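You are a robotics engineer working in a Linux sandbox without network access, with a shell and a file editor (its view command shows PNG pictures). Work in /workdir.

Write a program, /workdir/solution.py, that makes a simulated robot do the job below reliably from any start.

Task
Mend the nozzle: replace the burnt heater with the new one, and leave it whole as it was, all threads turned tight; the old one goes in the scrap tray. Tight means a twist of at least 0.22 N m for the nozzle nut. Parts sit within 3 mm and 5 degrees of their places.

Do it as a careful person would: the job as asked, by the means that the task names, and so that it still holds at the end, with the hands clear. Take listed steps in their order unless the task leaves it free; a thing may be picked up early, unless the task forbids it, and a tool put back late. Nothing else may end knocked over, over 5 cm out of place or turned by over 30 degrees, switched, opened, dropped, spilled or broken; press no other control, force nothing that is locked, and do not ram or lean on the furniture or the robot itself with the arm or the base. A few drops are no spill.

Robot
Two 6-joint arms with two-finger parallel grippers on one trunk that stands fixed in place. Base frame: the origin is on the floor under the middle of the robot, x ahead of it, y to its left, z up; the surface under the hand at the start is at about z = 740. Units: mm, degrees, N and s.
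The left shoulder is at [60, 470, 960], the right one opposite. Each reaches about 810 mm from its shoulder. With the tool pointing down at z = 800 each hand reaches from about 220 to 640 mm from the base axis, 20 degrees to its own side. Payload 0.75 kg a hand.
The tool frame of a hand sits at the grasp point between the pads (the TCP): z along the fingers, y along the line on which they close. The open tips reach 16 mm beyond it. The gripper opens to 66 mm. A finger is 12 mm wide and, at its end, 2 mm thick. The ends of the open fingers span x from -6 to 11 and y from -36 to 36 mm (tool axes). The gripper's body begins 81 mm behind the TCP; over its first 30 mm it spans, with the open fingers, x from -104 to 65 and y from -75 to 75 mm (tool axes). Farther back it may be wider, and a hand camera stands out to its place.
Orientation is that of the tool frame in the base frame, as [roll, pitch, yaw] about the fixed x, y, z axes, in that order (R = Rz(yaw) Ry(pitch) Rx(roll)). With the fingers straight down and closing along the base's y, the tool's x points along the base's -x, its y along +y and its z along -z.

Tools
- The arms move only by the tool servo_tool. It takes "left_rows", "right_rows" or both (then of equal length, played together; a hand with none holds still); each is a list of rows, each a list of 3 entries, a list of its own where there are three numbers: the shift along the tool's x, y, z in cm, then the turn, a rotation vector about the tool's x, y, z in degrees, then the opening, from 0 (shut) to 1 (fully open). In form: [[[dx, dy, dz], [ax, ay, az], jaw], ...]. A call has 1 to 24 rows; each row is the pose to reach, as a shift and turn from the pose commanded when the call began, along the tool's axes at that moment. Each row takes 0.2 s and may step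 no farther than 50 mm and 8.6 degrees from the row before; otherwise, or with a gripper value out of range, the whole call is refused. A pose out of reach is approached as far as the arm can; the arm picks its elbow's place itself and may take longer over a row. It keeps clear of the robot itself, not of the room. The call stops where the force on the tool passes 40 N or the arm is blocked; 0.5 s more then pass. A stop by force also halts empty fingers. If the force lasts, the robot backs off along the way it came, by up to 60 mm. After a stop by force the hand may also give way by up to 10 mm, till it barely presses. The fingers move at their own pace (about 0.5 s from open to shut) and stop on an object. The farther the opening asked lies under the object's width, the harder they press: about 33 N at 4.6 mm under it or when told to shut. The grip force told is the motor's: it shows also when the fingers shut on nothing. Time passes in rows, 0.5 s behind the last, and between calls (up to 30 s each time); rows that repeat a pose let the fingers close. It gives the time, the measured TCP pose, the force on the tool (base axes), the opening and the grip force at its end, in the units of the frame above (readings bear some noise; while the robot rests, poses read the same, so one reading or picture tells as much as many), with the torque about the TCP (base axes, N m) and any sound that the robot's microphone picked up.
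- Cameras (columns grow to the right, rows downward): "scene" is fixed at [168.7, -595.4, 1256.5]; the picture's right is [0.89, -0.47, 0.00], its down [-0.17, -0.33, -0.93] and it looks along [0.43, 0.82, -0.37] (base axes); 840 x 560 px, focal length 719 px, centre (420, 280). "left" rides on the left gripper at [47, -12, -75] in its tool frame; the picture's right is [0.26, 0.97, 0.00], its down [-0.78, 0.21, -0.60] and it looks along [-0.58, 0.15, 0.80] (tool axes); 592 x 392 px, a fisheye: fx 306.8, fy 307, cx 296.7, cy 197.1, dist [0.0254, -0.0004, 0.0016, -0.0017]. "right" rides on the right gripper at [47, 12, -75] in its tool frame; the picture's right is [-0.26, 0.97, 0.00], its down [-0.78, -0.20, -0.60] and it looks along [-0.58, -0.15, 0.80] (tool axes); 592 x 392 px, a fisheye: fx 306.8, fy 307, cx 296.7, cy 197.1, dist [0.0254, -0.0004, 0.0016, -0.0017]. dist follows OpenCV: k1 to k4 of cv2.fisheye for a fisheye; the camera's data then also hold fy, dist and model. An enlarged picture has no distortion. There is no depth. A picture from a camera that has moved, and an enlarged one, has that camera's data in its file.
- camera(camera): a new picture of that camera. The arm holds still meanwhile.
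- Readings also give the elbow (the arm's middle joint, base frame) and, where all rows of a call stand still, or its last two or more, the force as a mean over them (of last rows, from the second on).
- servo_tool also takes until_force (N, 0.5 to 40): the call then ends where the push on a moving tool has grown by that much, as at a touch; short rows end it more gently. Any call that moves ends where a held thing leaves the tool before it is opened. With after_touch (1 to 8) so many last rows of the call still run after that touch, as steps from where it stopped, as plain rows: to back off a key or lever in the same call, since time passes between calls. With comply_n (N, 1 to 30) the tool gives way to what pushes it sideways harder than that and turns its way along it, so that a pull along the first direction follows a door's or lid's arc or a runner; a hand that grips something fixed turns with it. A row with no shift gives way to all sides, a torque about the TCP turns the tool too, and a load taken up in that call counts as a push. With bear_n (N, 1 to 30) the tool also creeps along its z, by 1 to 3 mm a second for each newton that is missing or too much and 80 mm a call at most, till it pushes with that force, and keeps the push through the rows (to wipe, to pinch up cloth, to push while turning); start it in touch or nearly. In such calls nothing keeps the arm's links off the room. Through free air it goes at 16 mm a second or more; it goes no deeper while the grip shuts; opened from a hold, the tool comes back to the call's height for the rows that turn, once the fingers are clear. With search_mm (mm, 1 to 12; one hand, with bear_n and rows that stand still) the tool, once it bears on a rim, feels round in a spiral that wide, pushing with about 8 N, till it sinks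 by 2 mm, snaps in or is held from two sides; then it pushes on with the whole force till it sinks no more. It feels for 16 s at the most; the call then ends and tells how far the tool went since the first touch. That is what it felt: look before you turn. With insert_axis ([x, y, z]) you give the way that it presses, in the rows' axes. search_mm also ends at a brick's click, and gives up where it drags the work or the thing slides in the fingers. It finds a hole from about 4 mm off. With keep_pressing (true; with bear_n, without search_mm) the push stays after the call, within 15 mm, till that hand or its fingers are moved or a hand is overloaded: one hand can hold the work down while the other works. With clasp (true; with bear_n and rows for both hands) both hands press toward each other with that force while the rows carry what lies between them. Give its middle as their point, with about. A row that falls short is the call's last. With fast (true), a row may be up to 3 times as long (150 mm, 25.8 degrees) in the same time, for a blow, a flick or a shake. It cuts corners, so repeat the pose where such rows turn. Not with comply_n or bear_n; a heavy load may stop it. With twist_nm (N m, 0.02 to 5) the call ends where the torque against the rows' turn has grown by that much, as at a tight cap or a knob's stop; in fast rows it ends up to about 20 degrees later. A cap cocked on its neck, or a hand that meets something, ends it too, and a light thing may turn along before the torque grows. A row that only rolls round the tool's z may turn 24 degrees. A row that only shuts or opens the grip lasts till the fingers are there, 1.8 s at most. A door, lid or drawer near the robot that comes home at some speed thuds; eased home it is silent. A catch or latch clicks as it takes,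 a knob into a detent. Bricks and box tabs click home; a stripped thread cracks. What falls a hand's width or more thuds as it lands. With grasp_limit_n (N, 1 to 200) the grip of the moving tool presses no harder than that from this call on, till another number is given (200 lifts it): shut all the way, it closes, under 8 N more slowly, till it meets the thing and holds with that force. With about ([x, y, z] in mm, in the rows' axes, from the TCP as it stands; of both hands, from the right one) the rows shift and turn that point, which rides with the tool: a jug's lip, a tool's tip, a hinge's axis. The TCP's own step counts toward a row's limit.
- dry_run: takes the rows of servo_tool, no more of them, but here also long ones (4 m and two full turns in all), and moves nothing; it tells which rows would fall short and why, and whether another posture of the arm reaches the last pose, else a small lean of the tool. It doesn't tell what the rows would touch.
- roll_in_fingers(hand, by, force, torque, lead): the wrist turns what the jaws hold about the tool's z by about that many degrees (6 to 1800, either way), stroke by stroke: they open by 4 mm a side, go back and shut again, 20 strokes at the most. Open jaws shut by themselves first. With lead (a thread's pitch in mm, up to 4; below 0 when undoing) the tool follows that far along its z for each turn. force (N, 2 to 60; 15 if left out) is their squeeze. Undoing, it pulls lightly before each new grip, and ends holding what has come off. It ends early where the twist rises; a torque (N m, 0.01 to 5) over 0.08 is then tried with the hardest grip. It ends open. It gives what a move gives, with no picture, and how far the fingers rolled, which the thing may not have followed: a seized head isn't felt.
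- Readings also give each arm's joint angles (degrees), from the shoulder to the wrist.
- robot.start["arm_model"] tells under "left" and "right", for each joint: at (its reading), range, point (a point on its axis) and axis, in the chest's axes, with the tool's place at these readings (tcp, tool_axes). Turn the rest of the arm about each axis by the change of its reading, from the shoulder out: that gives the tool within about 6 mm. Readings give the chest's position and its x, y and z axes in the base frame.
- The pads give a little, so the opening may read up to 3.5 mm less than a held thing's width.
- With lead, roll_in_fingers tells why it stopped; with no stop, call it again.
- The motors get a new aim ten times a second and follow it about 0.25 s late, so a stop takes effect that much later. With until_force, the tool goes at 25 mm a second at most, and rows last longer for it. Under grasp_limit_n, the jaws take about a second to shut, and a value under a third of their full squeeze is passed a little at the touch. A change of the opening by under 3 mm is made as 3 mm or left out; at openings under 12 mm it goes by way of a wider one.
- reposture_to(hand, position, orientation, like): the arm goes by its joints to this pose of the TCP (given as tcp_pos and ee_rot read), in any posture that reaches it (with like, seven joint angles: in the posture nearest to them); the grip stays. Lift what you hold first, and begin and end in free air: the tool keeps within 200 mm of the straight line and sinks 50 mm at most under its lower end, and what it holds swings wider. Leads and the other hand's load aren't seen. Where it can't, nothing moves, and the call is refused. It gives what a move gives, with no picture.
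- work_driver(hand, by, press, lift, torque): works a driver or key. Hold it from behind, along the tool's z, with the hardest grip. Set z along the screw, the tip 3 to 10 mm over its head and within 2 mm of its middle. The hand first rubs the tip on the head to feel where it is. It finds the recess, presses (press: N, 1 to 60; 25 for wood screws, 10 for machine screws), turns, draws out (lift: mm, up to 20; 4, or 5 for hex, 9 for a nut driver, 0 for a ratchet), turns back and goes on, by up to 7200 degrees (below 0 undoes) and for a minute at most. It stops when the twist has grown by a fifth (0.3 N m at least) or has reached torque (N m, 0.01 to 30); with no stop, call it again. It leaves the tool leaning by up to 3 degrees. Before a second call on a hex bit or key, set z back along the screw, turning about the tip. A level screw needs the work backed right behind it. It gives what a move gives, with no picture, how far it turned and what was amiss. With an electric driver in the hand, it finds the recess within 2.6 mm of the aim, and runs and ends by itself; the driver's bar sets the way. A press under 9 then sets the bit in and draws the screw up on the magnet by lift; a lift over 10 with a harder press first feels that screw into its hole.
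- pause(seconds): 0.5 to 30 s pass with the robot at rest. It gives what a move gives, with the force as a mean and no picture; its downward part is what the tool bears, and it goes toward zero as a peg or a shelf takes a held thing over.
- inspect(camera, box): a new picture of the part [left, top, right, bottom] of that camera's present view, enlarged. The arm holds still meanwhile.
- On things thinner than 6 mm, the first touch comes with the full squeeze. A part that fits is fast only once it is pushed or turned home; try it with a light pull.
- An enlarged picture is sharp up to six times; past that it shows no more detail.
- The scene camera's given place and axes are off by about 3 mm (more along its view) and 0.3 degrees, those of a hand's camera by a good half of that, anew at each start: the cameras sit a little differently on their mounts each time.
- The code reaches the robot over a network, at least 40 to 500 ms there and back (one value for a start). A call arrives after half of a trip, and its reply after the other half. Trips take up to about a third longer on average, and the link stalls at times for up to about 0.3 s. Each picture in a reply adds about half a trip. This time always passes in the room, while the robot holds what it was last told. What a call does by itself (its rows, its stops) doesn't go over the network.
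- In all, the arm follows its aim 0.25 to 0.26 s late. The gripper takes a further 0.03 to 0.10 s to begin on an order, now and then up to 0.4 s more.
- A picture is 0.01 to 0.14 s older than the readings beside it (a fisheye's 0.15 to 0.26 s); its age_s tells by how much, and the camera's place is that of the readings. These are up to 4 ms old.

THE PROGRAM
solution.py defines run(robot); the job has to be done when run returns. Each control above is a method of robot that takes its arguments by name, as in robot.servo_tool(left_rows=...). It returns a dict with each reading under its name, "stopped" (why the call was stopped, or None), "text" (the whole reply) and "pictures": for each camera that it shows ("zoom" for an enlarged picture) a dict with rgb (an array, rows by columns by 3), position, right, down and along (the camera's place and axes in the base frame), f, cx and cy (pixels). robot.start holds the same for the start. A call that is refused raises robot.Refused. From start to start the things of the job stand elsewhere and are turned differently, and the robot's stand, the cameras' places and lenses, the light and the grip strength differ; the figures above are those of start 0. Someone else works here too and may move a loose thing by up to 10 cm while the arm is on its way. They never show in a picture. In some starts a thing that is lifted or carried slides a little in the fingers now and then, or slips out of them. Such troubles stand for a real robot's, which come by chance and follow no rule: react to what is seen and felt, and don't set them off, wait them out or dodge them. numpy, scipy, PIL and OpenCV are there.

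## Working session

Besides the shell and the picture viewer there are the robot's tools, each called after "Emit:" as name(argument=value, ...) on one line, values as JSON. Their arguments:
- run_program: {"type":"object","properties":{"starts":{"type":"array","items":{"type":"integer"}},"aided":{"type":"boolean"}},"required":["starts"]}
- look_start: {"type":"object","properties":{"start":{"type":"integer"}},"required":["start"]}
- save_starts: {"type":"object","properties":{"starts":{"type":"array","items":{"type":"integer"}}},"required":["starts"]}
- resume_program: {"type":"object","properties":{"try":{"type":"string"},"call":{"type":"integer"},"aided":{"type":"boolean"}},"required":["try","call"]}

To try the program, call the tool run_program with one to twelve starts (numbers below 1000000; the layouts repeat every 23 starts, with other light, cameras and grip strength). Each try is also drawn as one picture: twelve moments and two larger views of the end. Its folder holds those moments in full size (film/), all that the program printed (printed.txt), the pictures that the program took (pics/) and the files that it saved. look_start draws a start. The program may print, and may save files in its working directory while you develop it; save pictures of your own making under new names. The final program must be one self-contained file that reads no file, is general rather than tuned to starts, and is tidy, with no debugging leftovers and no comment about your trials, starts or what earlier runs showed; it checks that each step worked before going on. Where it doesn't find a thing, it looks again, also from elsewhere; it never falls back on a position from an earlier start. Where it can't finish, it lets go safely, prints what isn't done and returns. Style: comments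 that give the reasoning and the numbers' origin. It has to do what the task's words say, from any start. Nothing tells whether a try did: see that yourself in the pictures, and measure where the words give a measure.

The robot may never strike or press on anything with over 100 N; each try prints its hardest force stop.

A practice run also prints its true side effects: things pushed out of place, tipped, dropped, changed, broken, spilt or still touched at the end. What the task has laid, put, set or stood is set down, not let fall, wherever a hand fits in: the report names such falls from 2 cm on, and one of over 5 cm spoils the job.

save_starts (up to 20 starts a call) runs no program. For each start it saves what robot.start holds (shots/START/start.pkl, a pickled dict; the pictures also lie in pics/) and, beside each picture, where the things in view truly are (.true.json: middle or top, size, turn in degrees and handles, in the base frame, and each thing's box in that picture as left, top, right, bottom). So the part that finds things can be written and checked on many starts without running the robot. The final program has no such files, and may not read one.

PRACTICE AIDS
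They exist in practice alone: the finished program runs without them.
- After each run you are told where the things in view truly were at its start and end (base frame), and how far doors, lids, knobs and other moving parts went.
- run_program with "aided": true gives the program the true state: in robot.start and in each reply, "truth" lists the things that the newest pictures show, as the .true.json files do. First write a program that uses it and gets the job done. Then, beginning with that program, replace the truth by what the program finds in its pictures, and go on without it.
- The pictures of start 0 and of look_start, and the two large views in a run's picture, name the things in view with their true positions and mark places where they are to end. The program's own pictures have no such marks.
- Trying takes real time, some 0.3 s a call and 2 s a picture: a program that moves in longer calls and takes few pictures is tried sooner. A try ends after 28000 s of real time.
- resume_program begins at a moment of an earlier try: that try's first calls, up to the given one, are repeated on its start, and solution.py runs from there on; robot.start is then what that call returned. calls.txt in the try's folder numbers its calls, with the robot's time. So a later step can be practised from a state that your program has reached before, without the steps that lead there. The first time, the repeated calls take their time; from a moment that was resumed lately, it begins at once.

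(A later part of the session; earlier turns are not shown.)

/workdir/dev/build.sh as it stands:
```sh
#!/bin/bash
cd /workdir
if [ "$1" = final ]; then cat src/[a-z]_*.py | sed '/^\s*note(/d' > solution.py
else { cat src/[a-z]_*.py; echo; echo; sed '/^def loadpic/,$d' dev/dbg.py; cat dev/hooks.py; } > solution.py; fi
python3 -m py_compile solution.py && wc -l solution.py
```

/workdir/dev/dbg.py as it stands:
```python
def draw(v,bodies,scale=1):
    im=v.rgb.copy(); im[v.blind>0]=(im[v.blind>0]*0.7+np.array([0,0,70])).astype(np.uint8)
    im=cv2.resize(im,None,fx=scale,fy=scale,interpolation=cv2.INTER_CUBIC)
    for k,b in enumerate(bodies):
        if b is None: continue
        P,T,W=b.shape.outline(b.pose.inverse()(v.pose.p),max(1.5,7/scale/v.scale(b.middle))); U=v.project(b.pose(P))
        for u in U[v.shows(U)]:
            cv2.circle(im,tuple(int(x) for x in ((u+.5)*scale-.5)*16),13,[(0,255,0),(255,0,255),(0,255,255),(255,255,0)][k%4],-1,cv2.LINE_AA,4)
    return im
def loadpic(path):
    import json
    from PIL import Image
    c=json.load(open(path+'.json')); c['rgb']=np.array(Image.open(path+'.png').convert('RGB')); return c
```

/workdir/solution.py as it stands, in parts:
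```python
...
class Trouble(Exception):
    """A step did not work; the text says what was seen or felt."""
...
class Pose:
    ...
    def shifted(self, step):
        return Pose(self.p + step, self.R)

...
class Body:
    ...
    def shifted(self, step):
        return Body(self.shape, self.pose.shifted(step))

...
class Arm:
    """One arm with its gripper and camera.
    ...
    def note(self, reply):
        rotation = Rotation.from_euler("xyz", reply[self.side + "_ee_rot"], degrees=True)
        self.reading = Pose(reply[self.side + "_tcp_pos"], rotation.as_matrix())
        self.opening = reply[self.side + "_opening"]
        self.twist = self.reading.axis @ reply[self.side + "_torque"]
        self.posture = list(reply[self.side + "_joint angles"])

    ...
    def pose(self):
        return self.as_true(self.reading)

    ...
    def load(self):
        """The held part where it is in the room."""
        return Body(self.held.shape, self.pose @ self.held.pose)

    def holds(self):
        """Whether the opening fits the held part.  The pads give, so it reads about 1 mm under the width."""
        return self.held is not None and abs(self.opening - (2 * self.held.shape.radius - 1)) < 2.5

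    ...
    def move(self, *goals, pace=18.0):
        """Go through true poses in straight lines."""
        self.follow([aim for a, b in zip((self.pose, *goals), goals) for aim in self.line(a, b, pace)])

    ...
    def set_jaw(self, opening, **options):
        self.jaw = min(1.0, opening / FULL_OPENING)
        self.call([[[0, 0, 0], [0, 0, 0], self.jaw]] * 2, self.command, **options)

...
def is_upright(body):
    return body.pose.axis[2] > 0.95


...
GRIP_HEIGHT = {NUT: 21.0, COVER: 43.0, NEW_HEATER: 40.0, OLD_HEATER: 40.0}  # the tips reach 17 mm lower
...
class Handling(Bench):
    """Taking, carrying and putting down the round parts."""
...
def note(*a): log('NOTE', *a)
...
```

```bash
cd /workdir; cat > dev/e13.py <<'EOF'


# random mishaps in the whole job
_C = dict(rng=None, plan=None, left=4, k=0)
_take = Handling.take
def take(self, body, grip, line):
    if _C['rng'] is None: _C['rng'] = np.random.default_rng(int(np.asarray(self.robot.start['pictures']['scene']['rgb']).astype(np.int64).sum()))
    rng = _C['rng']; _C['plan'] = None; _C['k'] = 0
    if _C['left'] and is_upright(body) and rng.random() < 0.55:
        _C['left'] -= 1
        _C['plan'] = ('slide', rng.uniform(0.5, 0.95)) if rng.random() < 0.3 else ('drop', rng.choice([1, 1, 2, 2, 2, 2, 3, 4]), rng.uniform(0.1, 1))
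    _C['job'] = self
    _take(self, body, grip, line)
Handling.take = take
_send = Arm.send
def send(self, commands):
    plan = _C['plan']
    if plan and self.holds() and self.jaw == 0 and len(commands) > 1:
        k = _C['k']; _C['k'] += 1; shape = self.held.shape
        if plan[0] == 'slide':
            _C['plan'] = None; by = plan[1] * (shape.height - GRIP_HEIGHT[shape] + 15)
            note('INJECT slide', shape.name, by)
            self.set_jaw(2 * shape.radius + 6); self.move(self.pose.shifted(by * Z), pace=8); self.set_jaw(0)
            return
        if k == plan[1]:
            _C['plan'] = None
            _send(self, commands[:max(1, int(plan[2] * len(commands)))])
            note('INJECT drop', shape.name, self.load().pose.p - _C['job'].base.p)
            self.set_jaw(2 * shape.radius + 8); self.set_jaw(0)
            raise Trouble('injected')
    _send(self, commands)
Arm.send = send
EOF
dev/build.sh; cat dev/e13.py >> solution.py; python -m py_compile solution.py
```

```text
1789 solution.py
```

Emit:
run_program(starts=[122,161,162,163,164,166,168,169,171,172], aided=true)

```text
start 122: the program ran to its end; ended at 1010 s after 419 calls; force stops 0; side effects: hn heater old was dropped, not set down; picture: runs/022_start122/film.png
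truly, at the start (base frame, mm): insulating ring middle [490.0, -150.0, 787.0], turned -90.0 degrees; new heater middle [529.0, 98.0, 771.0], turned 47.0 degrees; cover tube middle [490.0, -150.0, 825.0], turned -90.0 degrees; copper tip middle [490.0, -150.0, 877.0], turned -90.0 degrees; nozzle nut middle [490.0, -150.0, 872.0], turned -90.0 degrees; scrap top [560.0, -390.0, 744.0], turned -90.0 degrees; geared core middle [360.0, 230.0, 780.0], turned -81.0 degrees; tip holder middle [570.0, 220.0, 751.0], turned -90.0 degrees
truly, at the end (base frame, mm): insulating ring middle [490.0, -150.0, 787.0], turned -91.0 degrees; new heater middle [490.0, -150.0, 823.0], turned -2.0 degrees; cover tube middle [490.0, -149.0, 825.0], turned -93.0 degrees; copper tip middle [490.0, -150.0, 877.0], turned -89.0 degrees; nozzle nut middle [490.0, -150.0, 872.0], turned -145.0 degrees; burnt heater middle [559.0, -351.0, 775.0], turned -114.0 degrees; scrap top [560.0, -390.0, 744.0], turned -90.0 degrees; geared core middle [360.0, 230.0, 780.0], turned -81.0 degrees
Trying again, since injected.
Trying again, since injected.
Trying again, since the cover tube has slid to the fingers' ends.
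Trying again, since the nozzle nut has slid to the fingers' ends.
Done: the heater is replaced and the nut is tight.

start 161: the program ran to its end; ended at 1109 s after 504 calls; force stops 0; side effects: hn scrap was pushed out of place; picture: runs/022_start161/film.png
truly, at the start (base frame, mm): insulating ring middle [490.0, 200.0, 787.0], turned -90.0 degrees; new heater middle [617.0, 241.0, 771.0], turned 145.0 degrees; cover tube middle [490.0, 200.0, 825.0], turned -90.0 degrees; copper tip middle [490.0, 200.0, 877.0], turned -90.0 degrees; nozzle nut middle [490.0, 200.0, 872.0], turned -90.0 degrees; scrap top [560.0, -40.0, 744.0], turned -90.0 degrees; scrap tray middle [560.0, -40.0, 757.0], turned -90.0 degrees
truly, at the end (base frame, mm): insulating ring middle [490.0, 200.0, 787.0], turned -90.0 degrees; new heater middle [490.0, 200.0, 823.0], turned 122.0 degrees; cover tube middle [491.0, 200.0, 825.0], turned -25.0 degrees; copper tip middle [490.0, 200.0, 877.0], turned -90.0 degrees; nozzle nut middle [490.0, 200.0, 872.0], turned -122.0 degrees; burnt heater middle [597.0, -89.0, 775.0], turned -143.0 degrees; scrap top [592.0, -92.0, 744.0], turned -96.0 degrees
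Trying again, since injected.
Trying again, since injected.
Trying again, since the burnt heater is not where it was.
Done: the heater is replaced and the nut is tight.

start 162: the program ran to its end; ended at 875 s after 377 calls; force stops 0; side effects: none; picture: runs/022_start162/film.png
truly, at the start (base frame, mm): insulating ring middle [490.0, 100.0, 787.0], turned -90.0 degrees; new heater middle [613.0, 209.0, 771.0], turned 55.0 degrees; cover tube middle [490.0, 100.0, 825.0], turned -90.0 degrees; copper tip middle [490.0, 100.0, 877.0], turned -90.0 degrees; nozzle nut middle [490.0, 100.0, 872.0], turned -90.0 degrees; scrap top [560.0, -140.0, 744.0], turned -90.0 degrees; scrap tray middle [560.0, -140.0, 757.0], turned -90.0 degrees
truly, at the end (base frame, mm): insulating ring middle [490.0, 100.0, 787.0], turned -90.0 degrees; cover tube middle [491.0, 100.0, 825.0], turned -86.0 degrees; copper tip middle [490.0, 100.0, 877.0], turned -90.0 degrees; nozzle nut middle [490.0, 100.0, 872.0], turned -68.0 degrees; burnt heater middle [562.0, -138.0, 775.0], turned -128.0 degrees; scrap top [560.0, -140.0, 744.0], turned -90.0 degrees; geared core middle [360.0, 480.0, 780.0], turned -81.0 degrees
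Trying again, since injected.
Trying again, since injected.
Done: the heater is replaced and the nut is tight.

start 163: the program ran to its end; ended at 1166 s after 501 calls; force stops 0; side effects: none; picture: runs/022_start163/film.png
truly, at the start (base frame, mm): insulating ring middle [490.0, -100.0, 787.0], turned -90.0 degrees; new heater middle [553.0, 41.0, 771.0], turned 146.0 degrees; cover tube middle [490.0, -100.0, 825.0], turned -90.0 degrees; copper tip middle [490.0, -100.0, 877.0], turned -90.0 degrees; nozzle nut middle [490.0, -100.0, 872.0], turned -90.0 degrees; scrap top [560.0, -340.0, 744.0], turned -90.0 degrees; geared core middle [360.0, 280.0, 780.0], turned -81.0 degrees
truly, at the end (base frame, mm): insulating ring middle [490.0, -100.0, 787.0], turned -90.0 degrees; new heater middle [490.0, -100.0, 823.0], turned -67.0 degrees; cover tube middle [491.0, -100.0, 825.0], turned -70.0 degrees; copper tip middle [490.0, -100.0, 877.0], turned -86.0 degrees; nozzle nut middle [490.0, -100.0, 872.0], turned -106.0 degrees; burnt heater middle [563.0, -340.0, 775.0], turned -120.0 degrees; scrap top [561.0, -340.0, 744.0], turned -90.0 degrees; geared core middle [360.0, 280.0, 780.0], turned -81.0 degrees
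Trying again, since injected.
Trying again, since the right arm did not get there (stopped in row 7 (right hand): the held thing left the tool; the commanded pose is now the measured one).
Trying again, since the cover tube has slid to the fingers' ends.
Trying again, since the nozzle nut is not where it was.
Done: the heater is replaced and the nut is tight.

start 164: the program ran to its end; ended at 975 s after 448 calls; force stops 0; side effects: none; picture: runs/022_start164/film.png
truly, at the start (base frame, mm): insulating ring middle [490.0, 100.0, 787.0], turned -90.0 degrees; new heater middle [639.0, 149.0, 771.0], turned 95.0 degrees; cover tube middle [490.0, 100.0, 825.0], turned -90.0 degrees; copper tip middle [490.0, 100.0, 877.0], turned -90.0 degrees; nozzle nut middle [490.0, 100.0, 872.0], turned -90.0 degrees; scrap top [560.0, -140.0, 744.0], turned -90.0 degrees; geared core middle [360.0, 480.0, 780.0], turned -81.0 degrees; scrap tray middle [560.0, -140.0, 757.0], turned -90.0 degrees
truly, at the end (base frame, mm): insulating ring middle [490.0, 100.0, 787.0], turned -90.0 degrees; new heater middle [490.0, 100.0, 823.0], turned 114.0 degrees; cover tube middle [491.0, 100.0, 825.0], turned -86.0 degrees; copper tip middle [490.0, 100.0, 877.0], turned -93.0 degrees; nozzle nut middle [490.0, 100.0, 872.0], turned -18.0 degrees; burnt heater middle [564.0, -139.0, 775.0], turned 142.0 degrees; scrap top [561.0, -139.0, 744.0], turned -90.0 degrees; geared core middle [360.0, 480.0, 780.0], turned -81.0 degrees
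Trying again, since injected.
Trying again, since injected.
Trying again, since injected.
Done: the heater is replaced and the nut is tight.

start 166: the program ran to its end; ended at 1079 s after 470 calls; force stops 0; side effects: none; picture: runs/022_start166/film.png
truly, at the start (base frame, mm): insulating ring middle [490.0, 100.0, 787.0], turned -90.0 degrees; new heater middle [455.0, 223.0, 771.0], turned 58.0 degrees; cover tube middle [490.0, 100.0, 825.0], turned -90.0 degrees; copper tip middle [490.0, 100.0, 877.0], turned -90.0 degrees; nozzle nut middle [490.0, 100.0, 872.0], turned -90.0 degrees; scrap top [560.0, -140.0, 744.0], turned -90.0 degrees; scrap tray middle [560.0, -140.0, 757.0], turned -90.0 degrees
truly, at the end (base frame, mm): insulating ring middle [490.0, 100.0, 787.0], turned -90.0 degrees; new heater middle [490.0, 101.0, 823.0], turned 54.0 degrees; cover tube middle [491.0, 100.0, 825.0], turned 24.0 degrees; copper tip middle [490.0, 101.0, 877.0], turned -90.0 degrees; nozzle nut middle [490.0, 100.0, 872.0], turned -100.0 degrees; burnt heater middle [561.0, -139.0, 775.0], turned -132.0 degrees; scrap top [560.0, -140.0, 744.0], turned -90.0 degrees; geared core middle [360.0, 480.0, 780.0], turned -81.0 degrees
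Trying again, since the left arm did not get there (stopped in row 10 (left hand): the held thing left the tool; the commanded pose is now the measured one).
Done: the heater is replaced and the nut is tight.

start 168: the program ran to its end; ended at 619 s after 247 calls; force stops 5, the hardest at 46 N; side effects: none; picture: runs/022_start168/film.png
truly, at the start (base frame, mm): insulating ring middle [490.0, -150.0, 787.0], turned -90.0 degrees; new heater middle [529.0, 98.0, 771.0], turned 47.0 degrees; cover tube middle [490.0, -150.0, 825.0], turned -90.0 degrees; copper tip middle [490.0, -150.0, 877.0], turned -90.0 degrees; nozzle nut middle [490.0, -150.0, 872.0], turned -90.0 degrees; scrap top [560.0, -390.0, 744.0], turned -90.0 degrees; geared core middle [360.0, 230.0, 780.0], turned -81.0 degrees; tip holder middle [570.0, 220.0, 751.0], turned -90.0 degrees
truly, at the end (base frame, mm): insulating ring middle [490.0, -150.0, 787.0], turned -90.0 degrees; new heater middle [529.0, 98.0, 771.0], turned 47.0 degrees; cover tube middle [490.0, -150.0, 825.0], turned -90.0 degrees; copper tip middle [490.0, -150.0, 877.0], turned -85.0 degrees; nozzle nut middle [490.0, -150.0, 877.0], turned -131.0 degrees; scrap top [560.0, -390.0, 744.0], turned -90.0 degrees; geared core middle [360.0, 230.0, 780.0], turned -81.0 degrees
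Trying again, since the right arm did not get there (stopped in row 6 (right hand): the held thing left the tool; the commanded pose is now the measured one).
Trying again, since injected.
Trying again, since injected.
Trying again, since the right arm did not get there (stopped in row 7 (right hand): the held thing left the tool; the commanded pose is now the measured one).
Trying again, since the right arm did not get there (stopped in row 6 (right hand): the force on the tool passed its limit at 43 N (the readings are from after the stop); the commanded pose is now the measured one).
Trying again, since the right arm did not get there (stopped in row 8 (right hand): the held thing left the tool; the commanded pose is now the measured one).
Trying again, since the fingers are 31 mm apart and don't hold the nozzle nut.
Trying again, since injected.
Trying again, since the right arm did not get there (stopped in row 4 (right hand): the force on the tool passed its limit at 46 N (the readings are from after the stop); the commanded pose is now the measured one).
Trying again, since the right arm did not get there (stopped in row 9 (right hand): the held thing left the tool; the commanded pose is now the measured one).
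Trying again, since the right arm did not get there (stopped in row 6 (right hand): the force on the tool passed its limit at 42 N (the readings are from after the stop); the commanded pose is now the measured one).
Trying again, since the right arm did not get there (stopped in row 8 (right hand): the force on the tool passed its limit at 40 N (the readings are from after the stop); the commanded pose is now the measured one).
Trying again, since the right arm did not get there (stopped in row 5 (right hand): the held thing left the tool; the commanded pose is now the measured one).
Trying again, since the right arm did not get there (stopped in row 6 (right hand): the force on the tool passed its limit at 45 N (the readings are from after the stop); the commanded pose is now the measured one).
Stopped, since the nozzle nut could not be brought to its place. Not done: take the nut off; take the cover off; put the burnt heater in the tray; fit the new heater; fit the cover; put the nut on; tighten the nut.
Trying again, since the right arm did not get there (stopped in row 8 (right hand): the held thing left the tool; the commanded pose is now the measured one).

start 169: the program ran to its end; ended at 674 s after 359 calls; force stops 0; side effects: pm core1 tipped; pm core1 was pushed out of place; picture: runs/022_start169/film.png
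truly, at the start (base frame, mm): insulating ring middle [490.0, -100.0, 787.0], turned -90.0 degrees; new heater middle [475.0, 112.0, 771.0], turned -154.0 degrees; cover tube middle [490.0, -100.0, 825.0], turned -90.0 degrees; copper tip middle [490.0, -100.0, 877.0], turned -90.0 degrees; nozzle nut middle [490.0, -100.0, 872.0], turned -90.0 degrees; scrap top [560.0, -340.0, 744.0], turned -90.0 degrees; geared core middle [360.0, 280.0, 780.0], turned -81.0 degrees
truly, at the end (base frame, mm): insulating ring middle [490.0, -100.0, 787.0], turned -90.0 degrees; new heater middle [297.0, -6.0, 755.0], turned 33.0 degrees; cover tube middle [328.0, -122.0, 773.0], turned -81.0 degrees; copper tip middle [490.0, -100.0, 877.0], turned -89.0 degrees; nozzle nut middle [377.0, -196.0, 753.0], turned -94.0 degrees; burnt heater middle [564.0, -338.0, 775.0], turned -118.0 degrees; scrap top [563.0, -339.0, 744.0], turned -90.0 degrees; geared core middle [413.0, 233.0, 759.0], turned -147.0 degrees
Trying again, since the left arm did not get there (stopped in row 7 (left hand): the held thing left the tool; the commanded pose is now the measured one).
Trying again, since something is in the way of the new heater.
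Trying again, since there is no place to set the new heater down.
Trying again, since there is no place to set the new heater down.
Trying again, since there is no place to set the new heater down.
Trying again, since there is no place to set the new heater down.
Trying again, since there is no place to set the new heater down.
Trying again, since there is no place to set the new heater down.
Trying again, since there is no place to set the new heater down.
Trying again, since there is no place to set the new heater down.
Trying again, since the hand can't set the new heater down as it holds it.
Trying again, since a pose is out of reach.
Trying again, since there is no place to set the new heater down.
Trying again, since there is no place to set the new heater down.
Stopped, since the new heater could not be brought to its place. Not done: fit the new heater; fit the cover; put the nut on; tighten the nut.
Trying again, since there is no place to set the new heater down.
Trying again, since there is no place to set the new heater down.
Trying again, since the left arm did not get there (stopped in row 6 (left hand): the held thing left the tool; the commanded pose is now the measured one).

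start 171: the program ran to its end; ended at 1561 s after 636 calls; force stops 0; side effects: pm core1 tipped; pm core1 was pushed out of place; picture: runs/022_start171/film.png
truly, at the start (base frame, mm): insulating ring middle [540.0, 150.0, 787.0], turned -90.0 degrees; new heater middle [447.0, 72.0, 771.0], turned -127.0 degrees; cover tube middle [540.0, 150.0, 825.0], turned -90.0 degrees; copper tip middle [540.0, 150.0, 877.0], turned -90.0 degrees; nozzle nut middle [540.0, 150.0, 872.0], turned -90.0 degrees; scrap top [610.0, -90.0, 744.0], turned -90.0 degrees
truly, at the end (base frame, mm): insulating ring middle [540.0, 150.0, 787.0], turned -90.0 degrees; new heater middle [540.0, 150.0, 823.0], turned -80.0 degrees; cover tube middle [541.0, 150.0, 825.0], turned -82.0 degrees; copper tip middle [540.0, 150.0, 877.0], turned -90.0 degrees; nozzle nut middle [540.0, 150.0, 872.0], turned -92.0 degrees; burnt heater middle [598.0, -89.0, 775.0], turned -138.0 degrees; scrap top [610.0, -90.0, 744.0], turned -90.0 degrees
Trying again, since injected.
Trying again, since the left arm did not get there (stopped in row 6 (left hand): the held thing left the tool; the commanded pose is now the measured one).
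Trying again, since injected.
Trying again, since the left arm did not get there (stopped in row 9 (left hand): the held thing left the tool; the commanded pose is now the measured one).
Trying again, since injected.
Trying again, since injected.
Trying again, since the left arm did not get there (stopped in row 6 (left hand): the held thing left the tool; the commanded pose is now the measured one).
Done: the heater is replaced and the nut is tight.

start 172: the program ran to its end; ended at 944 s after 374 calls; force stops 0; side effects: none; picture: runs/022_start172/film.png
truly, at the start (base frame, mm): insulating ring middle [490.0, 100.0, 787.0], turned -90.0 degrees; new heater middle [422.0, 222.0, 771.0], turned -153.0 degrees; cover tube middle [490.0, 100.0, 825.0], turned -90.0 degrees; copper tip middle [490.0, 100.0, 877.0], turned -90.0 degrees; nozzle nut middle [490.0, 100.0, 872.0], turned -90.0 degrees; scrap top [560.0, -140.0, 744.0], turned -90.0 degrees; geared core middle [360.0, 480.0, 780.0], turned -81.0 degrees; scrap tray middle [560.0, -140.0, 757.0], turned -90.0 degrees
truly, at the end (base frame, mm): insulating ring middle [490.0, 100.0, 787.0], turned -90.0 degrees; new heater middle [490.0, 100.0, 823.0], turned 63.0 degrees; cover tube middle [491.0, 100.0, 825.0], turned -87.0 degrees; copper tip middle [490.0, 100.0, 877.0], turned -90.0 degrees; nozzle nut middle [490.0, 100.0, 872.0], turned -91.0 degrees; burnt heater middle [565.0, -138.0, 775.0], turned -127.0 degrees; scrap top [560.0, -140.0, 744.0], turned -90.0 degrees; geared core middle [360.0, 480.0, 780.0], turned -81.0 degrees
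Trying again, since injected.
Done: the heater is replaced and the nut is tight.
```

```bash
cd /workdir; D=runs/022_start168; awk '/#(7[0-9]|8[0-9]|9[0-9]|10[0-9]|11[0-9])\]/' $D/log.txt | grep -v "corrected" | cut -c1-175 | head -60; grep "NOTE stroke" $D/log.txt | cut -c1-100
```

```text
[190s #70]   follow take<take 13 at [ 474.07 -158.79  958.91] miss [ 0.02 -0.34 -0.15] way [-1  1  1  1 -1 -1] lag [-0.1  -0.27  0.09  0.04 -0.21 -0.33]
[190s #71] fit f017 sight<calibrate nozzle 0.69 [ 491.95 -150.04  740.07] axis [-0.68  0.8 ] share 0.83
[202s #72]   follow settle<take 15 at [ 488.77 -147.62  885.79] miss [ 0.98 -0.44  0.53] way [ 1  1  1 -1 -1  1] lag [ 0.16 -0.25 -0.12 -0.28 -0.21  0.5 ]
[206s #74]   follow lift<take 4 at [ 488.17 -148.12  897.79] miss [ 1.4 -0.3  3.9] way [ 0 -1 -1  1  1  0] lag [ 0.05 -2.89 -0.86  0.33  0.03 -0.17]
[208s #75] STOPPED stopped in row 6 (right hand): the held thing left the tool; the commanded pose is now the measured one ['left_ft_force: [-0.1, 0.2, -0.5]', 'left_opening: 
[208s #75] NOTE TROUBLE the right arm did not get there (stopped in row 6 (right hand): the held thing left the tool; the commanded pose is now the measured one)
[214s #78]   follow let_go<recover 7 at [ 473.56 -161.12  996.49] miss [ 0.76 -0.01  3.13] way [ 0 -1 -1  1  1 -1] lag [-0.   -2.62 -1.17  0.24  0.42 -0.18]
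[219s #81]   follow stand_off<view_nozzle 7 at [ 427.17 -193.32  955.09] miss [ 2.68 -0.89 -0.09] way [ 1  1  1 -1 -1  1] lag [ 0.12  0.21 -0.46 -0.34 -0.2   0.54]
[219s #82] fit f018 sight<calibrate nozzle 0.73 [ 489.28 -147.71  740.8 ] axis [0.42 0.16] share 1.00
[219s #83] fit f019 find_on_post<locate nozzle nut 0.70 [ 489.66 -147.36  864.78] axis [-0.32 -0.4 ] share 1.00
[219s #83] NOTE on post nozzle nut 124.78
[228s #84]   follow stand_off<spots 12 at [ 324.2  -251.25 1041.6 ] miss [-0.08  0.65 -1.6 ] way [ 1 -1 -1 -1  1  1] lag [ 0.32 -2.05 -0.57 -0.2   0.06  0.06]
[228s #85] NOTE bring nozzle nut right tilt 15.00 from [ 489.81 -147.39  877.28] [0. 0. 1.] to [ 369.86 -212.45  752.5 ] [0. 0. 1.]
[233s #86]   follow take<take 13 at [ 472.18 -158.83  958.1 ] miss [ 1.56 -1.44  0.13] way [-1  1  1  1 -1 -1] lag [-0.25  0.09 -0.57  0.13  0.2  -0.23]
[233s #87] fit f020 sight<calibrate nozzle 0.70 [ 489.33 -146.81  739.46] axis [-0.14 -0.13] share 0.83
[244s #88]   follow settle<take 15 at [ 489.29 -149.5   884.7 ] miss [1.68 1.37 1.08] way [-1  1  1 -1 -1  1] lag [ 0.04 -0.17 -0.31  0.01 -0.08  0.02]
[246s #89]   follow settle<take 5 at [ 488.4  -145.79  885.4 ] miss [ 0.74 -1.67  1.11] way [ 1  1  1  1 -1  0] lag [-0.03 -0.48  0.22  0.06 -0.57 -0.33]
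[248s #90]   follow settle<take 1 at [ 488.99 -146.79  884.8 ] miss [ 0.12 -0.97  0.6 ] way [-1  0  0  1  0 -1] lag [-0.19 -0.5   0.12  0.08 -0.45 -0.11]
[251s #92]   follow lift<take 4 at [ 488.89 -148.19  896.6 ] miss [1.66 0.38 4.  ] way [ 0 -1 -1  1  1  0] lag [-0.09 -2.96 -0.74  0.16 -0.2   0.09]
[253s #93] NOTE INJECT drop nozzle nut [  0.36  -1.26 165.18]
[256s #95] NOTE TROUBLE injected
[261s #98]   follow let_go<recover 7 at [ 475.09 -158.69 1004.4 ] miss [-0.26 -0.14  0.78] way [ 1 -1 -1  1  1 -1] lag [ 0.04 -2.72 -0.58  0.26  0.02 -0.38]
[265s #100]   follow stand_off<view_nozzle 7 at [ 428.3  -192.39  955.4 ] miss [ 1.22 -0.95 -0.4 ] way [ 1  1  1 -1 -1  1] lag [ 0.02  0.11 -0.31 -0.09  0.02  0.19]
[265s #101] fit f021 sight<calibrate nozzle 0.73 [ 490.01 -147.8   740.52] axis [0.15 0.17] share 1.00
[265s #102] fit f022 find_on_post<locate nozzle nut 0.69 [ 489.82 -148.03  865.02] axis [-0.39 -0.16] share 1.00
[265s #102] NOTE on post nozzle nut 125.02
[274s #103]   follow stand_off<spots 11 at [ 324.76 -250.02 1042.29] miss [-1.3   0.06 -2.29] way [ 1 -1 -1 -1  1  1] lag [ 0.19 -1.99 -0.43 -0.14  0.33  0.09]
[274s #104] NOTE bring nozzle nut right tilt 15.00 from [ 489.81 -147.39  877.52] [0. 0. 1.] to [ 369.86 -212.45  752.5 ] [0. 0. 1.]
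[278s #105]   follow take<take 13 at [ 473.43 -159.81  957.99] miss [1.15 0.09 0.47] way [-1  1  1  1 -1 -1] lag [-0.03 -0.11 -0.27 -0.03 -0.07 -0.02]
[278s #106] fit f023 sight<calibrate nozzle 0.70 [ 490.18 -147.    739.01] axis [-0.35 -0.19] share 0.83
[286s #107]   follow settle<take 15 at [ 489.19 -147.68  884.81] miss [ 0.67 -0.14  1.2 ] way [ 1  1  1 -1 -1  1] lag [ 0.14 -0.38 -0.04 -0.18 -0.22 -0.05]
[289s #109]   follow lift<take 4 at [ 488.19 -148.28  896.71] miss [ 1.18 -0.26  3.8 ] way [ 0 -1 -1  1  1  0] lag [ 0.01 -2.98 -0.67  0.18 -0.15 -0.35]
[290s #110] NOTE INJECT drop nozzle nut [ -1.46  -1.04 137.71]
[293s #112] NOTE TROUBLE injected
[297s #114] STOPPED stopped in row 7 (right hand): the held thing left the tool; the commanded pose is now the measured one ['left_ft_force: [0.0, 0.6, 0.6]', 'left_opening: 6
[297s #114] NOTE TROUBLE the right arm did not get there (stopped in row 7 (right hand): the held thing left the tool; the commanded pose is now the measured one)
[302s #117]   follow let_go<recover 7 at [ 473.49 -159.88  997.41] miss [0.19 0.71 3.7 ] way [ 1 -1 -1  1  1 -1] lag [ 0.19 -2.68 -1.2   0.11  0.6  -0.11]
[89s #29] NOTE stroke 0 [  1.24  -0.79 141.38] 33.20 0.01
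[111s #38] NOTE stroke 1 [  1.54  -0.79 144.38] 33.20 0.03
[125s #44] NOTE stroke 2 [  0.94  -0.79 147.08] 33.00 0.07
[135s #48] NOTE stroke 3 [  0.74  -0.59 145.28] 33.00 0.03
[152s #55] NOTE stroke 4 [  1.04  -0.49 147.48] 32.30 0.03
[164s #60] NOTE stroke 5 [  1.04  -0.39 148.38] 32.30 0.02
```

```bash
cd /workdir; D=runs/022_start168; awk '/#(11[7-9]|12[0-9]|13[0-9]|14[0-9]|15[0-9])\]/' $D/log.txt | grep -v "corrected\|stand_off\|calibrate" | cut -c1-135 | head -40; grep -h "NOTE on post" $D/log.txt | tr '\n' ' '; grep -n "INJECT" $D/log.txt
```

```text
[302s #117]   follow let_go<recover 7 at [ 473.49 -159.88  997.41] miss [0.19 0.71 3.7 ] way [ 1 -1 -1  1  1 -1] lag [ 0.19 -2.68 -1.2 
[308s #122] fit f025 find_on_post<locate nozzle nut 0.71 [ 489.39 -147.88  864.99] axis [-0.35 -0.18] share 1.00
[308s #122] NOTE on post nozzle nut 124.99
[317s #124] NOTE bring nozzle nut right tilt 15.00 from [ 489.81 -147.39  877.49] [0. 0. 1.] to [ 369.86 -212.45  752.5 ] [0. 0. 1.]
[321s #125]   follow take<take 13 at [ 473.23 -159.23  958.84] miss [ 0.97 -0.49 -0.41] way [-1  1  1  1 -1 -1] lag [-0.14 -0.   -0.3  
[330s #127]   follow settle<take 16 at [ 489.33 -146.71  885.88] miss [-0.02 -0.83  0.11] way [ 1  1  1 -1 -1  1] lag [ 0.09 -0.41  0.2
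[334s #129]   follow lift<take 4 at [ 487.43 -148.91  888.98] miss [ 2.66 -0.13 12.1 ] way [ 0 -1 -1  1  1  0] lag [ 0.01 -3.64 -1.13  
[336s #130] STOPPED stopped in row 6 (right hand): the force on the tool passed its limit at 43 N (the readings are from after the stop
[336s #130] NOTE TROUBLE the right arm did not get there (stopped in row 6 (right hand): the force on the tool passed its limit at 43 N
[340s #132] STOPPED stopped in row 8 (right hand): the held thing left the tool; the commanded pose is now the measured one ['left_ft_f
[340s #132] NOTE TROUBLE the right arm did not get there (stopped in row 8 (right hand): the held thing left the tool; the commanded po
[345s #135]   follow let_go<recover 7 at [ 473.93 -161.51  994.38] miss [-0.35  0.86  5.03] way [-1 -1 -1  1  1 -1] lag [ 0.09 -2.98 -0
[351s #140] fit f028 find_on_post<locate nozzle nut 0.70 [ 489.91 -147.56  864.29] axis [-0.41 -0.26] share 1.00
[351s #140] NOTE on post nozzle nut 124.29
[360s #142] NOTE bring nozzle nut right tilt 15.00 from [ 489.81 -147.39  876.79] [0. 0. 1.] to [ 369.86 -212.45  752.5 ] [0. 0. 1.]
[364s #143]   follow take<take 13 at [ 477.27 -162.88  958.39] miss [ 0.58 -0.16 -0.66] way [-1  1  1  1 -1 -1] lag [-0.22 -0.17  0.02 
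[375s #145]   follow settle<take 16 at [ 489.37 -148.47  885.17] miss [1.01 0.59 0.12] way [ 1  1  1  1 -1  0] lag [ 0.17 -0.21 -0.15  
[379s #147]   follow lift<take 4 at [ 487.36 -150.17  888.27] miss [ 2.28  0.54 11.5 ] way [ 0 -1 -1 -1  1  0] lag [ 0.18 -3.68 -0.93  
[382s #148]   follow lift<take 5 at [ 483.86 -155.57  898.27] miss [ 8.32  2.75 30.21] way [ 1 -1 -1  0  1  1] lag [ 0.29 -5.25 -1.57  
[382s #148] NOTE TROUBLE the fingers are 31 mm apart and don't hold the nozzle nut
[387s #151]   follow let_go<recover 7 at [ 477.26 -168.58  972.97] miss [-0.18  0.91  0.25] way [-1 -1 -1 -1  1 -1] lag [ 0.02 -2.72 -0
[392s #155] fit f031 find_on_post<locate nozzle nut 0.69 [ 489.92 -147.44  864.14] axis [-0.43 -0.17] share 1.00
[392s #155] NOTE on post nozzle nut 124.14
[400s #157] NOTE bring nozzle nut right tilt 15.00 from [ 489.81 -147.39  876.64] [0. 0. 1.] to [ 369.86 -212.45  752.5 ] [0. 0. 1.]
[404s #158]   follow take<take 13 at [ 477.06 -163.45  957.43] miss [1.09 0.17 0.16] way [-1  1  1  1 -1 -1] lag [-0.01 -0.01 -0.41 -0.
[59s #22] NOTE on post nozzle nut 119.09 [172s #67] NOTE on post nozzle nut 125.32 [219s #83] NOTE on post nozzle nut 124.78 [265s #102] NOTE on post nozzle nut 125.02 [308s #122] NOTE on post nozzle nut 124.99 [351s #140] NOTE on post nozzle nut 124.29 [392s #155] NOTE on post nozzle nut 124.14 [432s #173] NOTE on post nozzle nut 124.56 [482s #193] NOTE on post nozzle nut 124.25 [526s #212] NOTE on post nozzle nut 124.41 [575s #231] NOTE on post nozzle nut 124.21 80:[253s #93] NOTE INJECT drop nozzle nut [  0.36  -1.26 165.18]
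95:[290s #110] NOTE INJECT drop nozzle nut [ -1.46  -1.04 137.71]
145:[420s #164] NOTE INJECT drop nozzle nut [ -3.95  -4.07 133.27]
```

```bash
cd /workdir; D=runs/022_start169; n=$(grep -n "NOTE bring new heater" $D/log.txt | head -1 | cut -d: -f1); tail -n +$n $D/log.txt | grep -v "corrected\|sight<search\|examine<" | cut -c1-150 | head -75
```

```text
[317s #137] NOTE bring new heater left tilt 15.00 from [475.5  113.15 773.08] [-0.01  0.    1.  ] to [359.85 -29.66 771.  ] [0. 0. 1.]
[321s #138]   follow rest<use 14 at [ 201.51 -205.67 1079.69] miss [-0.    0.76  0.31] way [ 1 -1  1 -1 -1  0] lag [ 0.18 -1.76  0.15  0.09 -0.34 -0.1
[326s #140]   follow stand_off<view_nozzle 16 at [360.7  71.7 954.6] miss [1.1  0.17 0.4 ] way [ 1  1  1  1 -1  0] lag [ 0.14 -0.21  0.11  0.11 -0.6  
[326s #141] fit f031 sight<calibrate nozzle 0.69 [487.26 -88.86 725.78] axis [3.33 0.02] share 1.00
[326s #142] fit f032 sight<calibrate nozzle 0.65 [487.58 -88.94 725.98] axis [3.39 0.07] share 1.00
[337s #143]   follow take<take 14 at [460.29 127.13 854.28] miss [ 0.74 -0.83  0.13] way [ 1  1  1 -1 -1  1] lag [-0.01 -0.25 -0.03  0.16 -0.26 -0.05]
[337s #144] fit f033 sight<examine new heater 0.62 [475.02 112.92 741.28] axis [-0.3 -0.3] share 1.00
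[340s #145]   follow take<take 3 at [464.48 122.13 830.98] miss [ 0.49 -0.8   0.51] way [-1  1 -1  1 -1 -1] lag [-0.09 -0.33 -0.81 -0.23 -0.21  0.31]
[340s #146] fit f034 sight<examine new heater 0.65 [475.31 113.17 741.41] axis [-0.21 -0.32] share 1.00
[345s #147]   follow settle<take 11 at [474.78 112.74 780.98] miss [0.15 0.41 0.43] way [ 1  1 -1 -1 -1  1] lag [ 0.12 -0.37 -0.78  0.1  -0.16 -0.07]
[348s #149]   follow lift<take 4 at [475.29 114.03 792.88] miss [ 1.49 -0.84  4.1 ] way [ 0 -1 -1  1  1  0] lag [ 0.07 -2.96 -0.82 -0.31  0.28  0.05]
[350s #150]   follow lift<take 4 at [475.08 112.93 822.18] miss [0.93 0.13 3.8 ] way [ 0 -1 -1 -1  1 -1] lag [ 0.05 -3.03 -0.65  0.07  0.05 -0.1 ]
[350s #151] fit f035 fit_load<measure_load new heater 0.77 [474.64 112.84 782.97] axis [ 0.44 -0.41] share 0.74
[350s #151]   held [-0.53 -0.11 -0.04] axis [-15.15   0.23] was [-0.26  0.42 -0.37] [-14.95  -0.15] opening 29.50
[354s #152] STOPPED stopped in row 7 (left hand): the held thing left the tool; the commanded pose is now the measured one ['left_ft_force: [0.5, 0.3,
[354s #152] NOTE TROUBLE the left arm did not get there (stopped in row 7 (left hand): the held thing left the tool; the commanded pose is now the mea
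[359s #155]   follow let_go<recover 7 at [451.31 107.93 949.68] miss [-0.15  0.39  3.44] way [ 0 -1 -1  1  1 -1] lag [ 0.01 -3.06 -0.53  0.22 -0.02 -0
[364s #158]   follow stand_off<look_down 11 at [ 370.13  184.22 1041.48] miss [ 0.36  0.   -1.48] way [ 1 -1  1 -1  1  1] lag [ 0.15 -2.23 -0.08 -0.07
[364s #161] fit f037 sight<examine new heater 0.58 [460.36 122.71 760.98] axis [-28.43  49.74] share 1.00
[370s #163]   follow travel<stand_off 4 at [ 402.81  164.48 1039.98] miss [-0.74 -0.44  0.02] way [ 1  1 -1 -1  1 -1] lag [ 0.12 -0.47 -0.52 -0.11  0.
[370s #164] fit f039 sight<examine new heater 0.55 [462.26 123.38 759.43] axis [-27.94  49.97] share 1.00
[375s #165]   follow stand_off<spots 14 at [ 281.23   22.93 1041.38] miss [ 1.37 -0.48 -1.38] way [-1 -1  1  1 -1  0] lag [-0.09 -2.25  0.02 -0.12 -0.
[379s #167]   follow stand_off<spots 12 at [ 314.69   39.62 1039.98] miss [0.08 0.15 0.02] way [ 1  1 -1 -1  1  0] lag [ 0.22 -0.07 -1.26 -0.22  0.62 
[381s #169]   follow travel<stand_off 2 at [ 317.62   41.19 1039.18] miss [-0.07 -0.26  0.82] way [ 1  1  1 -1 -1 -1] lag [ 0.14 -0.11 -0.52 -0.18  0.
[381s #170] NOTE bring new heater left tilt 90.00 from [447.14 150.42 758.22] [-0.49  0.87 -0.04] to [326.34   3.07 755.15] [0.87 0.5  0.  ]
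[397s #173]   follow take<take 65 at [445.19 153.57 842.88] miss [ 0.44 -0.01  0.28] way [ 1  1  1 -1 -1  1] lag [ 0.13 -0.36  0.04 -0.07 -0.29  0.14]
[397s #174] fit f040 sight<examine new heater 0.54 [464.87 127.73 758.05] axis [-29.76  48.96] share 1.00
[400s #175]   follow take<take 3 at [448.32 154.66 819.68] miss [0.32 0.06 0.2 ] way [-1  1 -1  1  1 -1] lag [-0.01 -0.35 -0.77 -0.12  0.14 -0.18]
[400s #176] fit f041 sight<examine new heater 0.60 [464.52 128.14 757.81] axis [-29.74  48.97] share 1.00
[404s #177]   follow settle<take 11 at [445.82 156.16 764.78] miss [2.95 0.44 2.91] way [-1  1  1 -1 -1  0] lag [-0.03 -0.51 -0.31 -0.06 -0.23 -0.16]
[406s #178]   follow settle<take 6 at [449.53 154.56 769.88] miss [ 0.04 -0.46 -0.26] way [ 1  1  1  0 -1  1] lag [ 0.07 -0.21 -0.18 -0.04  0.04 -0.01
[408s #179]   follow settle<take 4 at [449.43 154.36 769.38] miss [-0.24 -0.39 -0.64] way [-1  1  1  1 -1  0] lag [-0.14 -0.22 -0.07  0.13 -0.07 -0.18
[412s #181]   follow lift<take 4 at [448.92 154.46 782.18] miss [0.09 0.2  2.6 ] way [ 0 -1 -1  1  1  0] lag [-0.11 -2.84 -0.81  0.08  0.54 -0.06]
[413s #182]   follow lift<take 4 at [448.82 154.56 810.98] miss [0.23 0.19 2.8 ] way [ 1 -1 -1  1  1 -1] lag [ 0.14 -2.89 -0.79  0.15  0.4  -0.29]
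[413s #183] fit f042 fit_load<measure_load new heater 0.73 [465.31 128.5  801.02] axis [-29.77  48.94] share 0.84
[413s #183]   held [-8.96 -0.05 10.74] axis [-89.46   0.21] was [-9.83  0.73 11.67] [-89.83   0.12] opening 29.50
[425s #185]   follow stand<bring 37 at [326.03   3.79 819.18] miss [ 0.69 -0.16  1.63] way [-1  1  1 -1 -1  1] lag [-0.12 -0.69  0.15 -0.05 -0.5   0.0
[425s #186] fit f043 fit_load<measure_load new heater 0.70 [299.19 -11.42 808.29] axis [49.58 28.72] share 0.84
[425s #186]   held [-8.99  0.01 10.79] axis [-89.55   0.23] was [-8.96 -0.05 10.74] [-89.46   0.21] opening 29.50
[429s #187]   follow stand<bring 7 at [326.13   3.29 779.58] miss [0.26 0.   0.3 ] way [-1  1  1 -1 -1  1] lag [-0.06 -0.51  0.06 -0.16 -0.41  0.37]
[431s #188]   follow press<<genexpr> 6 at [326.63   2.29 766.48] miss [-0.85  0.07 -6.6 ] way [ 1  1  1 -1 -1  1] lag [ 0.18  0.29 -0.06 -0.18 -0.69  
[436s #191]   follow let_go<stand 7 at [326.93   1.99 841.28] miss [-0.7  -0.77  0.3 ] way [-1 -1 -1  1  1 -1] lag [-0.12 -2.82 -0.48 -0.05  0.11  0.0
[437s #193] fit f044 sight<examine new heater 0.58 [301.42 -17.14 757.4 ] axis [49.93 28.1 ] share 1.00
[448s #195]   follow stand_off<spots 39 at [ 282.03   21.83 1041.28] miss [ 0.02 -0.7  -1.28] way [-1 -1  1 -1 -1  1] lag [-0.17 -2.52  0.38 -0.04 -0.
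[452s #197]   follow stand_off<spots 12 at [ 315.5    39.12 1040.48] miss [-0.77 -0.28 -0.48] way [ 1  1 -1 -1  1  0] lag [ 0.18 -0.59 -0.24 -0.24  0.
[455s #199]   follow stand_off<spots 11 at [ 237.73    3.65 1041.08] miss [ 1.12 -0.58 -1.08] way [-1 -1  1  1 -1  0] lag [-0.08 -2.2  -0.15 -0.17 -0.
[459s #201]   follow stand_off<spots 12 at [ 317.71   39.9  1040.38] miss [-1.23  0.33 -0.38] way [ 1  1 -1 -1  1  0] lag [ 0.24 -0.9   0.28 -0.19 -0.
[459s #202] NOTE bring new heater left tilt 50.00 from [328.43  -1.94 757.49] [0.87 0.49 0.  ] to [359.85  95.34 755.15] [0. 1. 0.]
[475s #204]   follow take<take 40 at [382.77  28.75 823.88] miss [-0.13 -1.98 -1.09] way [-1  1  1  1 -1  1] lag [-0.24 -0.01 -0.68 -0.11  0.25  0.02]
[475s #205] fit f045 sight<examine new heater 0.64 [300.82 -20.99 767.41] axis [50.57 26.92] share 1.00
[478s #206]   follow take<take 2 at [371.15  17.16 813.48] miss [ 0.36 -2.42  0.1 ] way [-1  1 -1 -1  1  0] lag [-0.23 -0.3  -0.87 -0.52  0.29  0.02]
[478s #207] fit f046 sight<examine new heater 0.68 [300.98 -20.91 767.44] axis [50.57 26.91] share 1.00
[483s #208]   follow settle<take 11 at [340.81   0.8  773.38] miss [ 0.37 -1.84  0.94] way [-1  1  1 -1 -1  1] lag [-0.16 -0.48 -0.1  -0.52 -0.1   0.1
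[484s #209]   follow settle<take 1 at [340.     0.31 771.88] miss [-0.01 -0.89  1.5 ] way [-1 -1  1 -1 -1  0] lag [-0.13 -2.82 -0.05 -0.26 -0.05  0.2 
[486s #210]   follow settle<take 5 at [339.9   -0.78 774.38] miss [-0.41 -0.85  0.56] way [ 0  1 -1 -1 -1  1] lag [-0.11 -0.34 -0.83 -0.45  0.15  0.14
[490s #212]   follow lift<take 4 at [340.     0.41 784.58] miss [ 1.97 -0.61  5.9 ] way [ 0 -1  1  1  1 -1] lag [-0.11 -3.35  0.1  -0.32  0.07  0.23]
[492s #213]   follow lift<take 4 at [340.5   -0.29 814.08] miss [ 1.11 -0.68  5.4 ] way [ 0 -1  1 -1  1 -1] lag [-0.09 -3.2  -0.09 -0.42  0.33  0.03]
[492s #214] fit f047 fit_load<measure_load new heater 0.81 [302.35 -20.86 806.46] axis [50.47 27.11] share 0.74
[492s #214]   held [-2.68 -0.21  8.63] axis [-50.24   0.13] was [-2.08  0.54  8.3 ] [-50.47  -0.03] opening 29.80
[499s #215]   follow stand<bring 22 at [359.42 108.64 815.58] miss [ 0.79 -0.38  2.92] way [ 1 -1  1 -1 -1 -1] lag [ 0.05 -2.61  0.2  -0.39 -0.29 -0.1
[499s #216] fit f048 fit_load<measure_load new heater 0.82 [359.33  65.69 807.18] axis [ 0.16 57.3 ] share 0.74
[499s #216]   held [-2.66 -0.16  8.81] axis [-50.46   0.23] was [-2.68 -0.21  8.63] [-50.24   0.13] opening 29.80
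[502s #217]   follow stand<bring 7 at [372.32  92.64 814.58] miss [-19.8    0.24 -36.95] way [-1  1 -1 -1 -1  1] lag [ 0.48  3.64  0.72 -0.84 -0.23 -1
[502s #217] NOTE TROUBLE something is in the way of the new heater
[506s #219]   follow recover<bring 8 at [372.63  93.33 855.38] miss [-0.34 -0.24  2.8 ] way [ 0 -1 -1  1  1 -1] lag [ 0.05 -2.66 -0.64  0.1   0.38 -0.
[520s #222]   follow stand_off<spots 57 at [ 281.53   21.83 1036.18] miss [ 0.25 -0.25  3.82] way [-1  1 -1  1  1  1] lag [-0.14 -0.52 -0.95  0.09  0.
[522s #224]   follow travel<stand_off 2 at [ 275.69   19.98 1038.08] miss [ 1.15 -0.71  1.92] way [-1 -1  1 -1 -1  1] lag [-0.22 -2.61  0.03  0.05 -0.
[524s #226]   follow travel<stand_off 2 at [ 263.6    13.7  1037.08] miss [ 0.52 -0.51  2.92] way [-1  1 -1 -1  1  1] lag [-0.19 -0.48 -0.85  0.02  0.
[525s #228]   follow travel<stand_off 2 at [ 269.14   16.25 1038.28] miss [0.55 0.65 1.72] way [ 1 -1  1 -1 -1  0] lag [ 0.14 -2.77  0.34  0.12 -0.78 
[525s #229] NOTE TROUBLE there is no place to set the new heater down
[529s #231]   follow recover<bring 8 at [ 268.84   17.15 1079.38] miss [-0.59  0.17  2.8 ] way [ 0  1 -1  1  1 -1] lag [-0.   -0.65 -0.56 -0.03 -0.07 
[531s #232]   follow stand_off<spots 5 at [ 280.73   22.44 1036.78] miss [1.15 0.19 3.22] way [ 1  1  1 -1 -1  0] lag [ 0.24 -0.34 -0.28 -0.29 -0.19  
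[533s #234]   follow travel<stand_off 2 at [ 276.29   20.08 1038.08] miss [ 0.97 -1.29  1.92] way [-1 -1  1 -1 -1  1] lag [-0.32 -2.72  0.2   0.12 -0.
[534s #236]   follow travel<stand_off 2 at [ 263.2    13.61 1037.38] miss [ 0.6  -0.1   2.62] way [-1  1 -1 -1  1  0] lag [-0.15 -0.46 -0.82  0.04 -0.
[536s #238]   follow travel<stand_off 2 at [ 269.95   17.04 1037.68] miss [ 0.93 -0.42  2.32] way [ 1 -1  1 -1 -1  0] lag [ 0.06 -2.65  0.02 -0.   -0.
```

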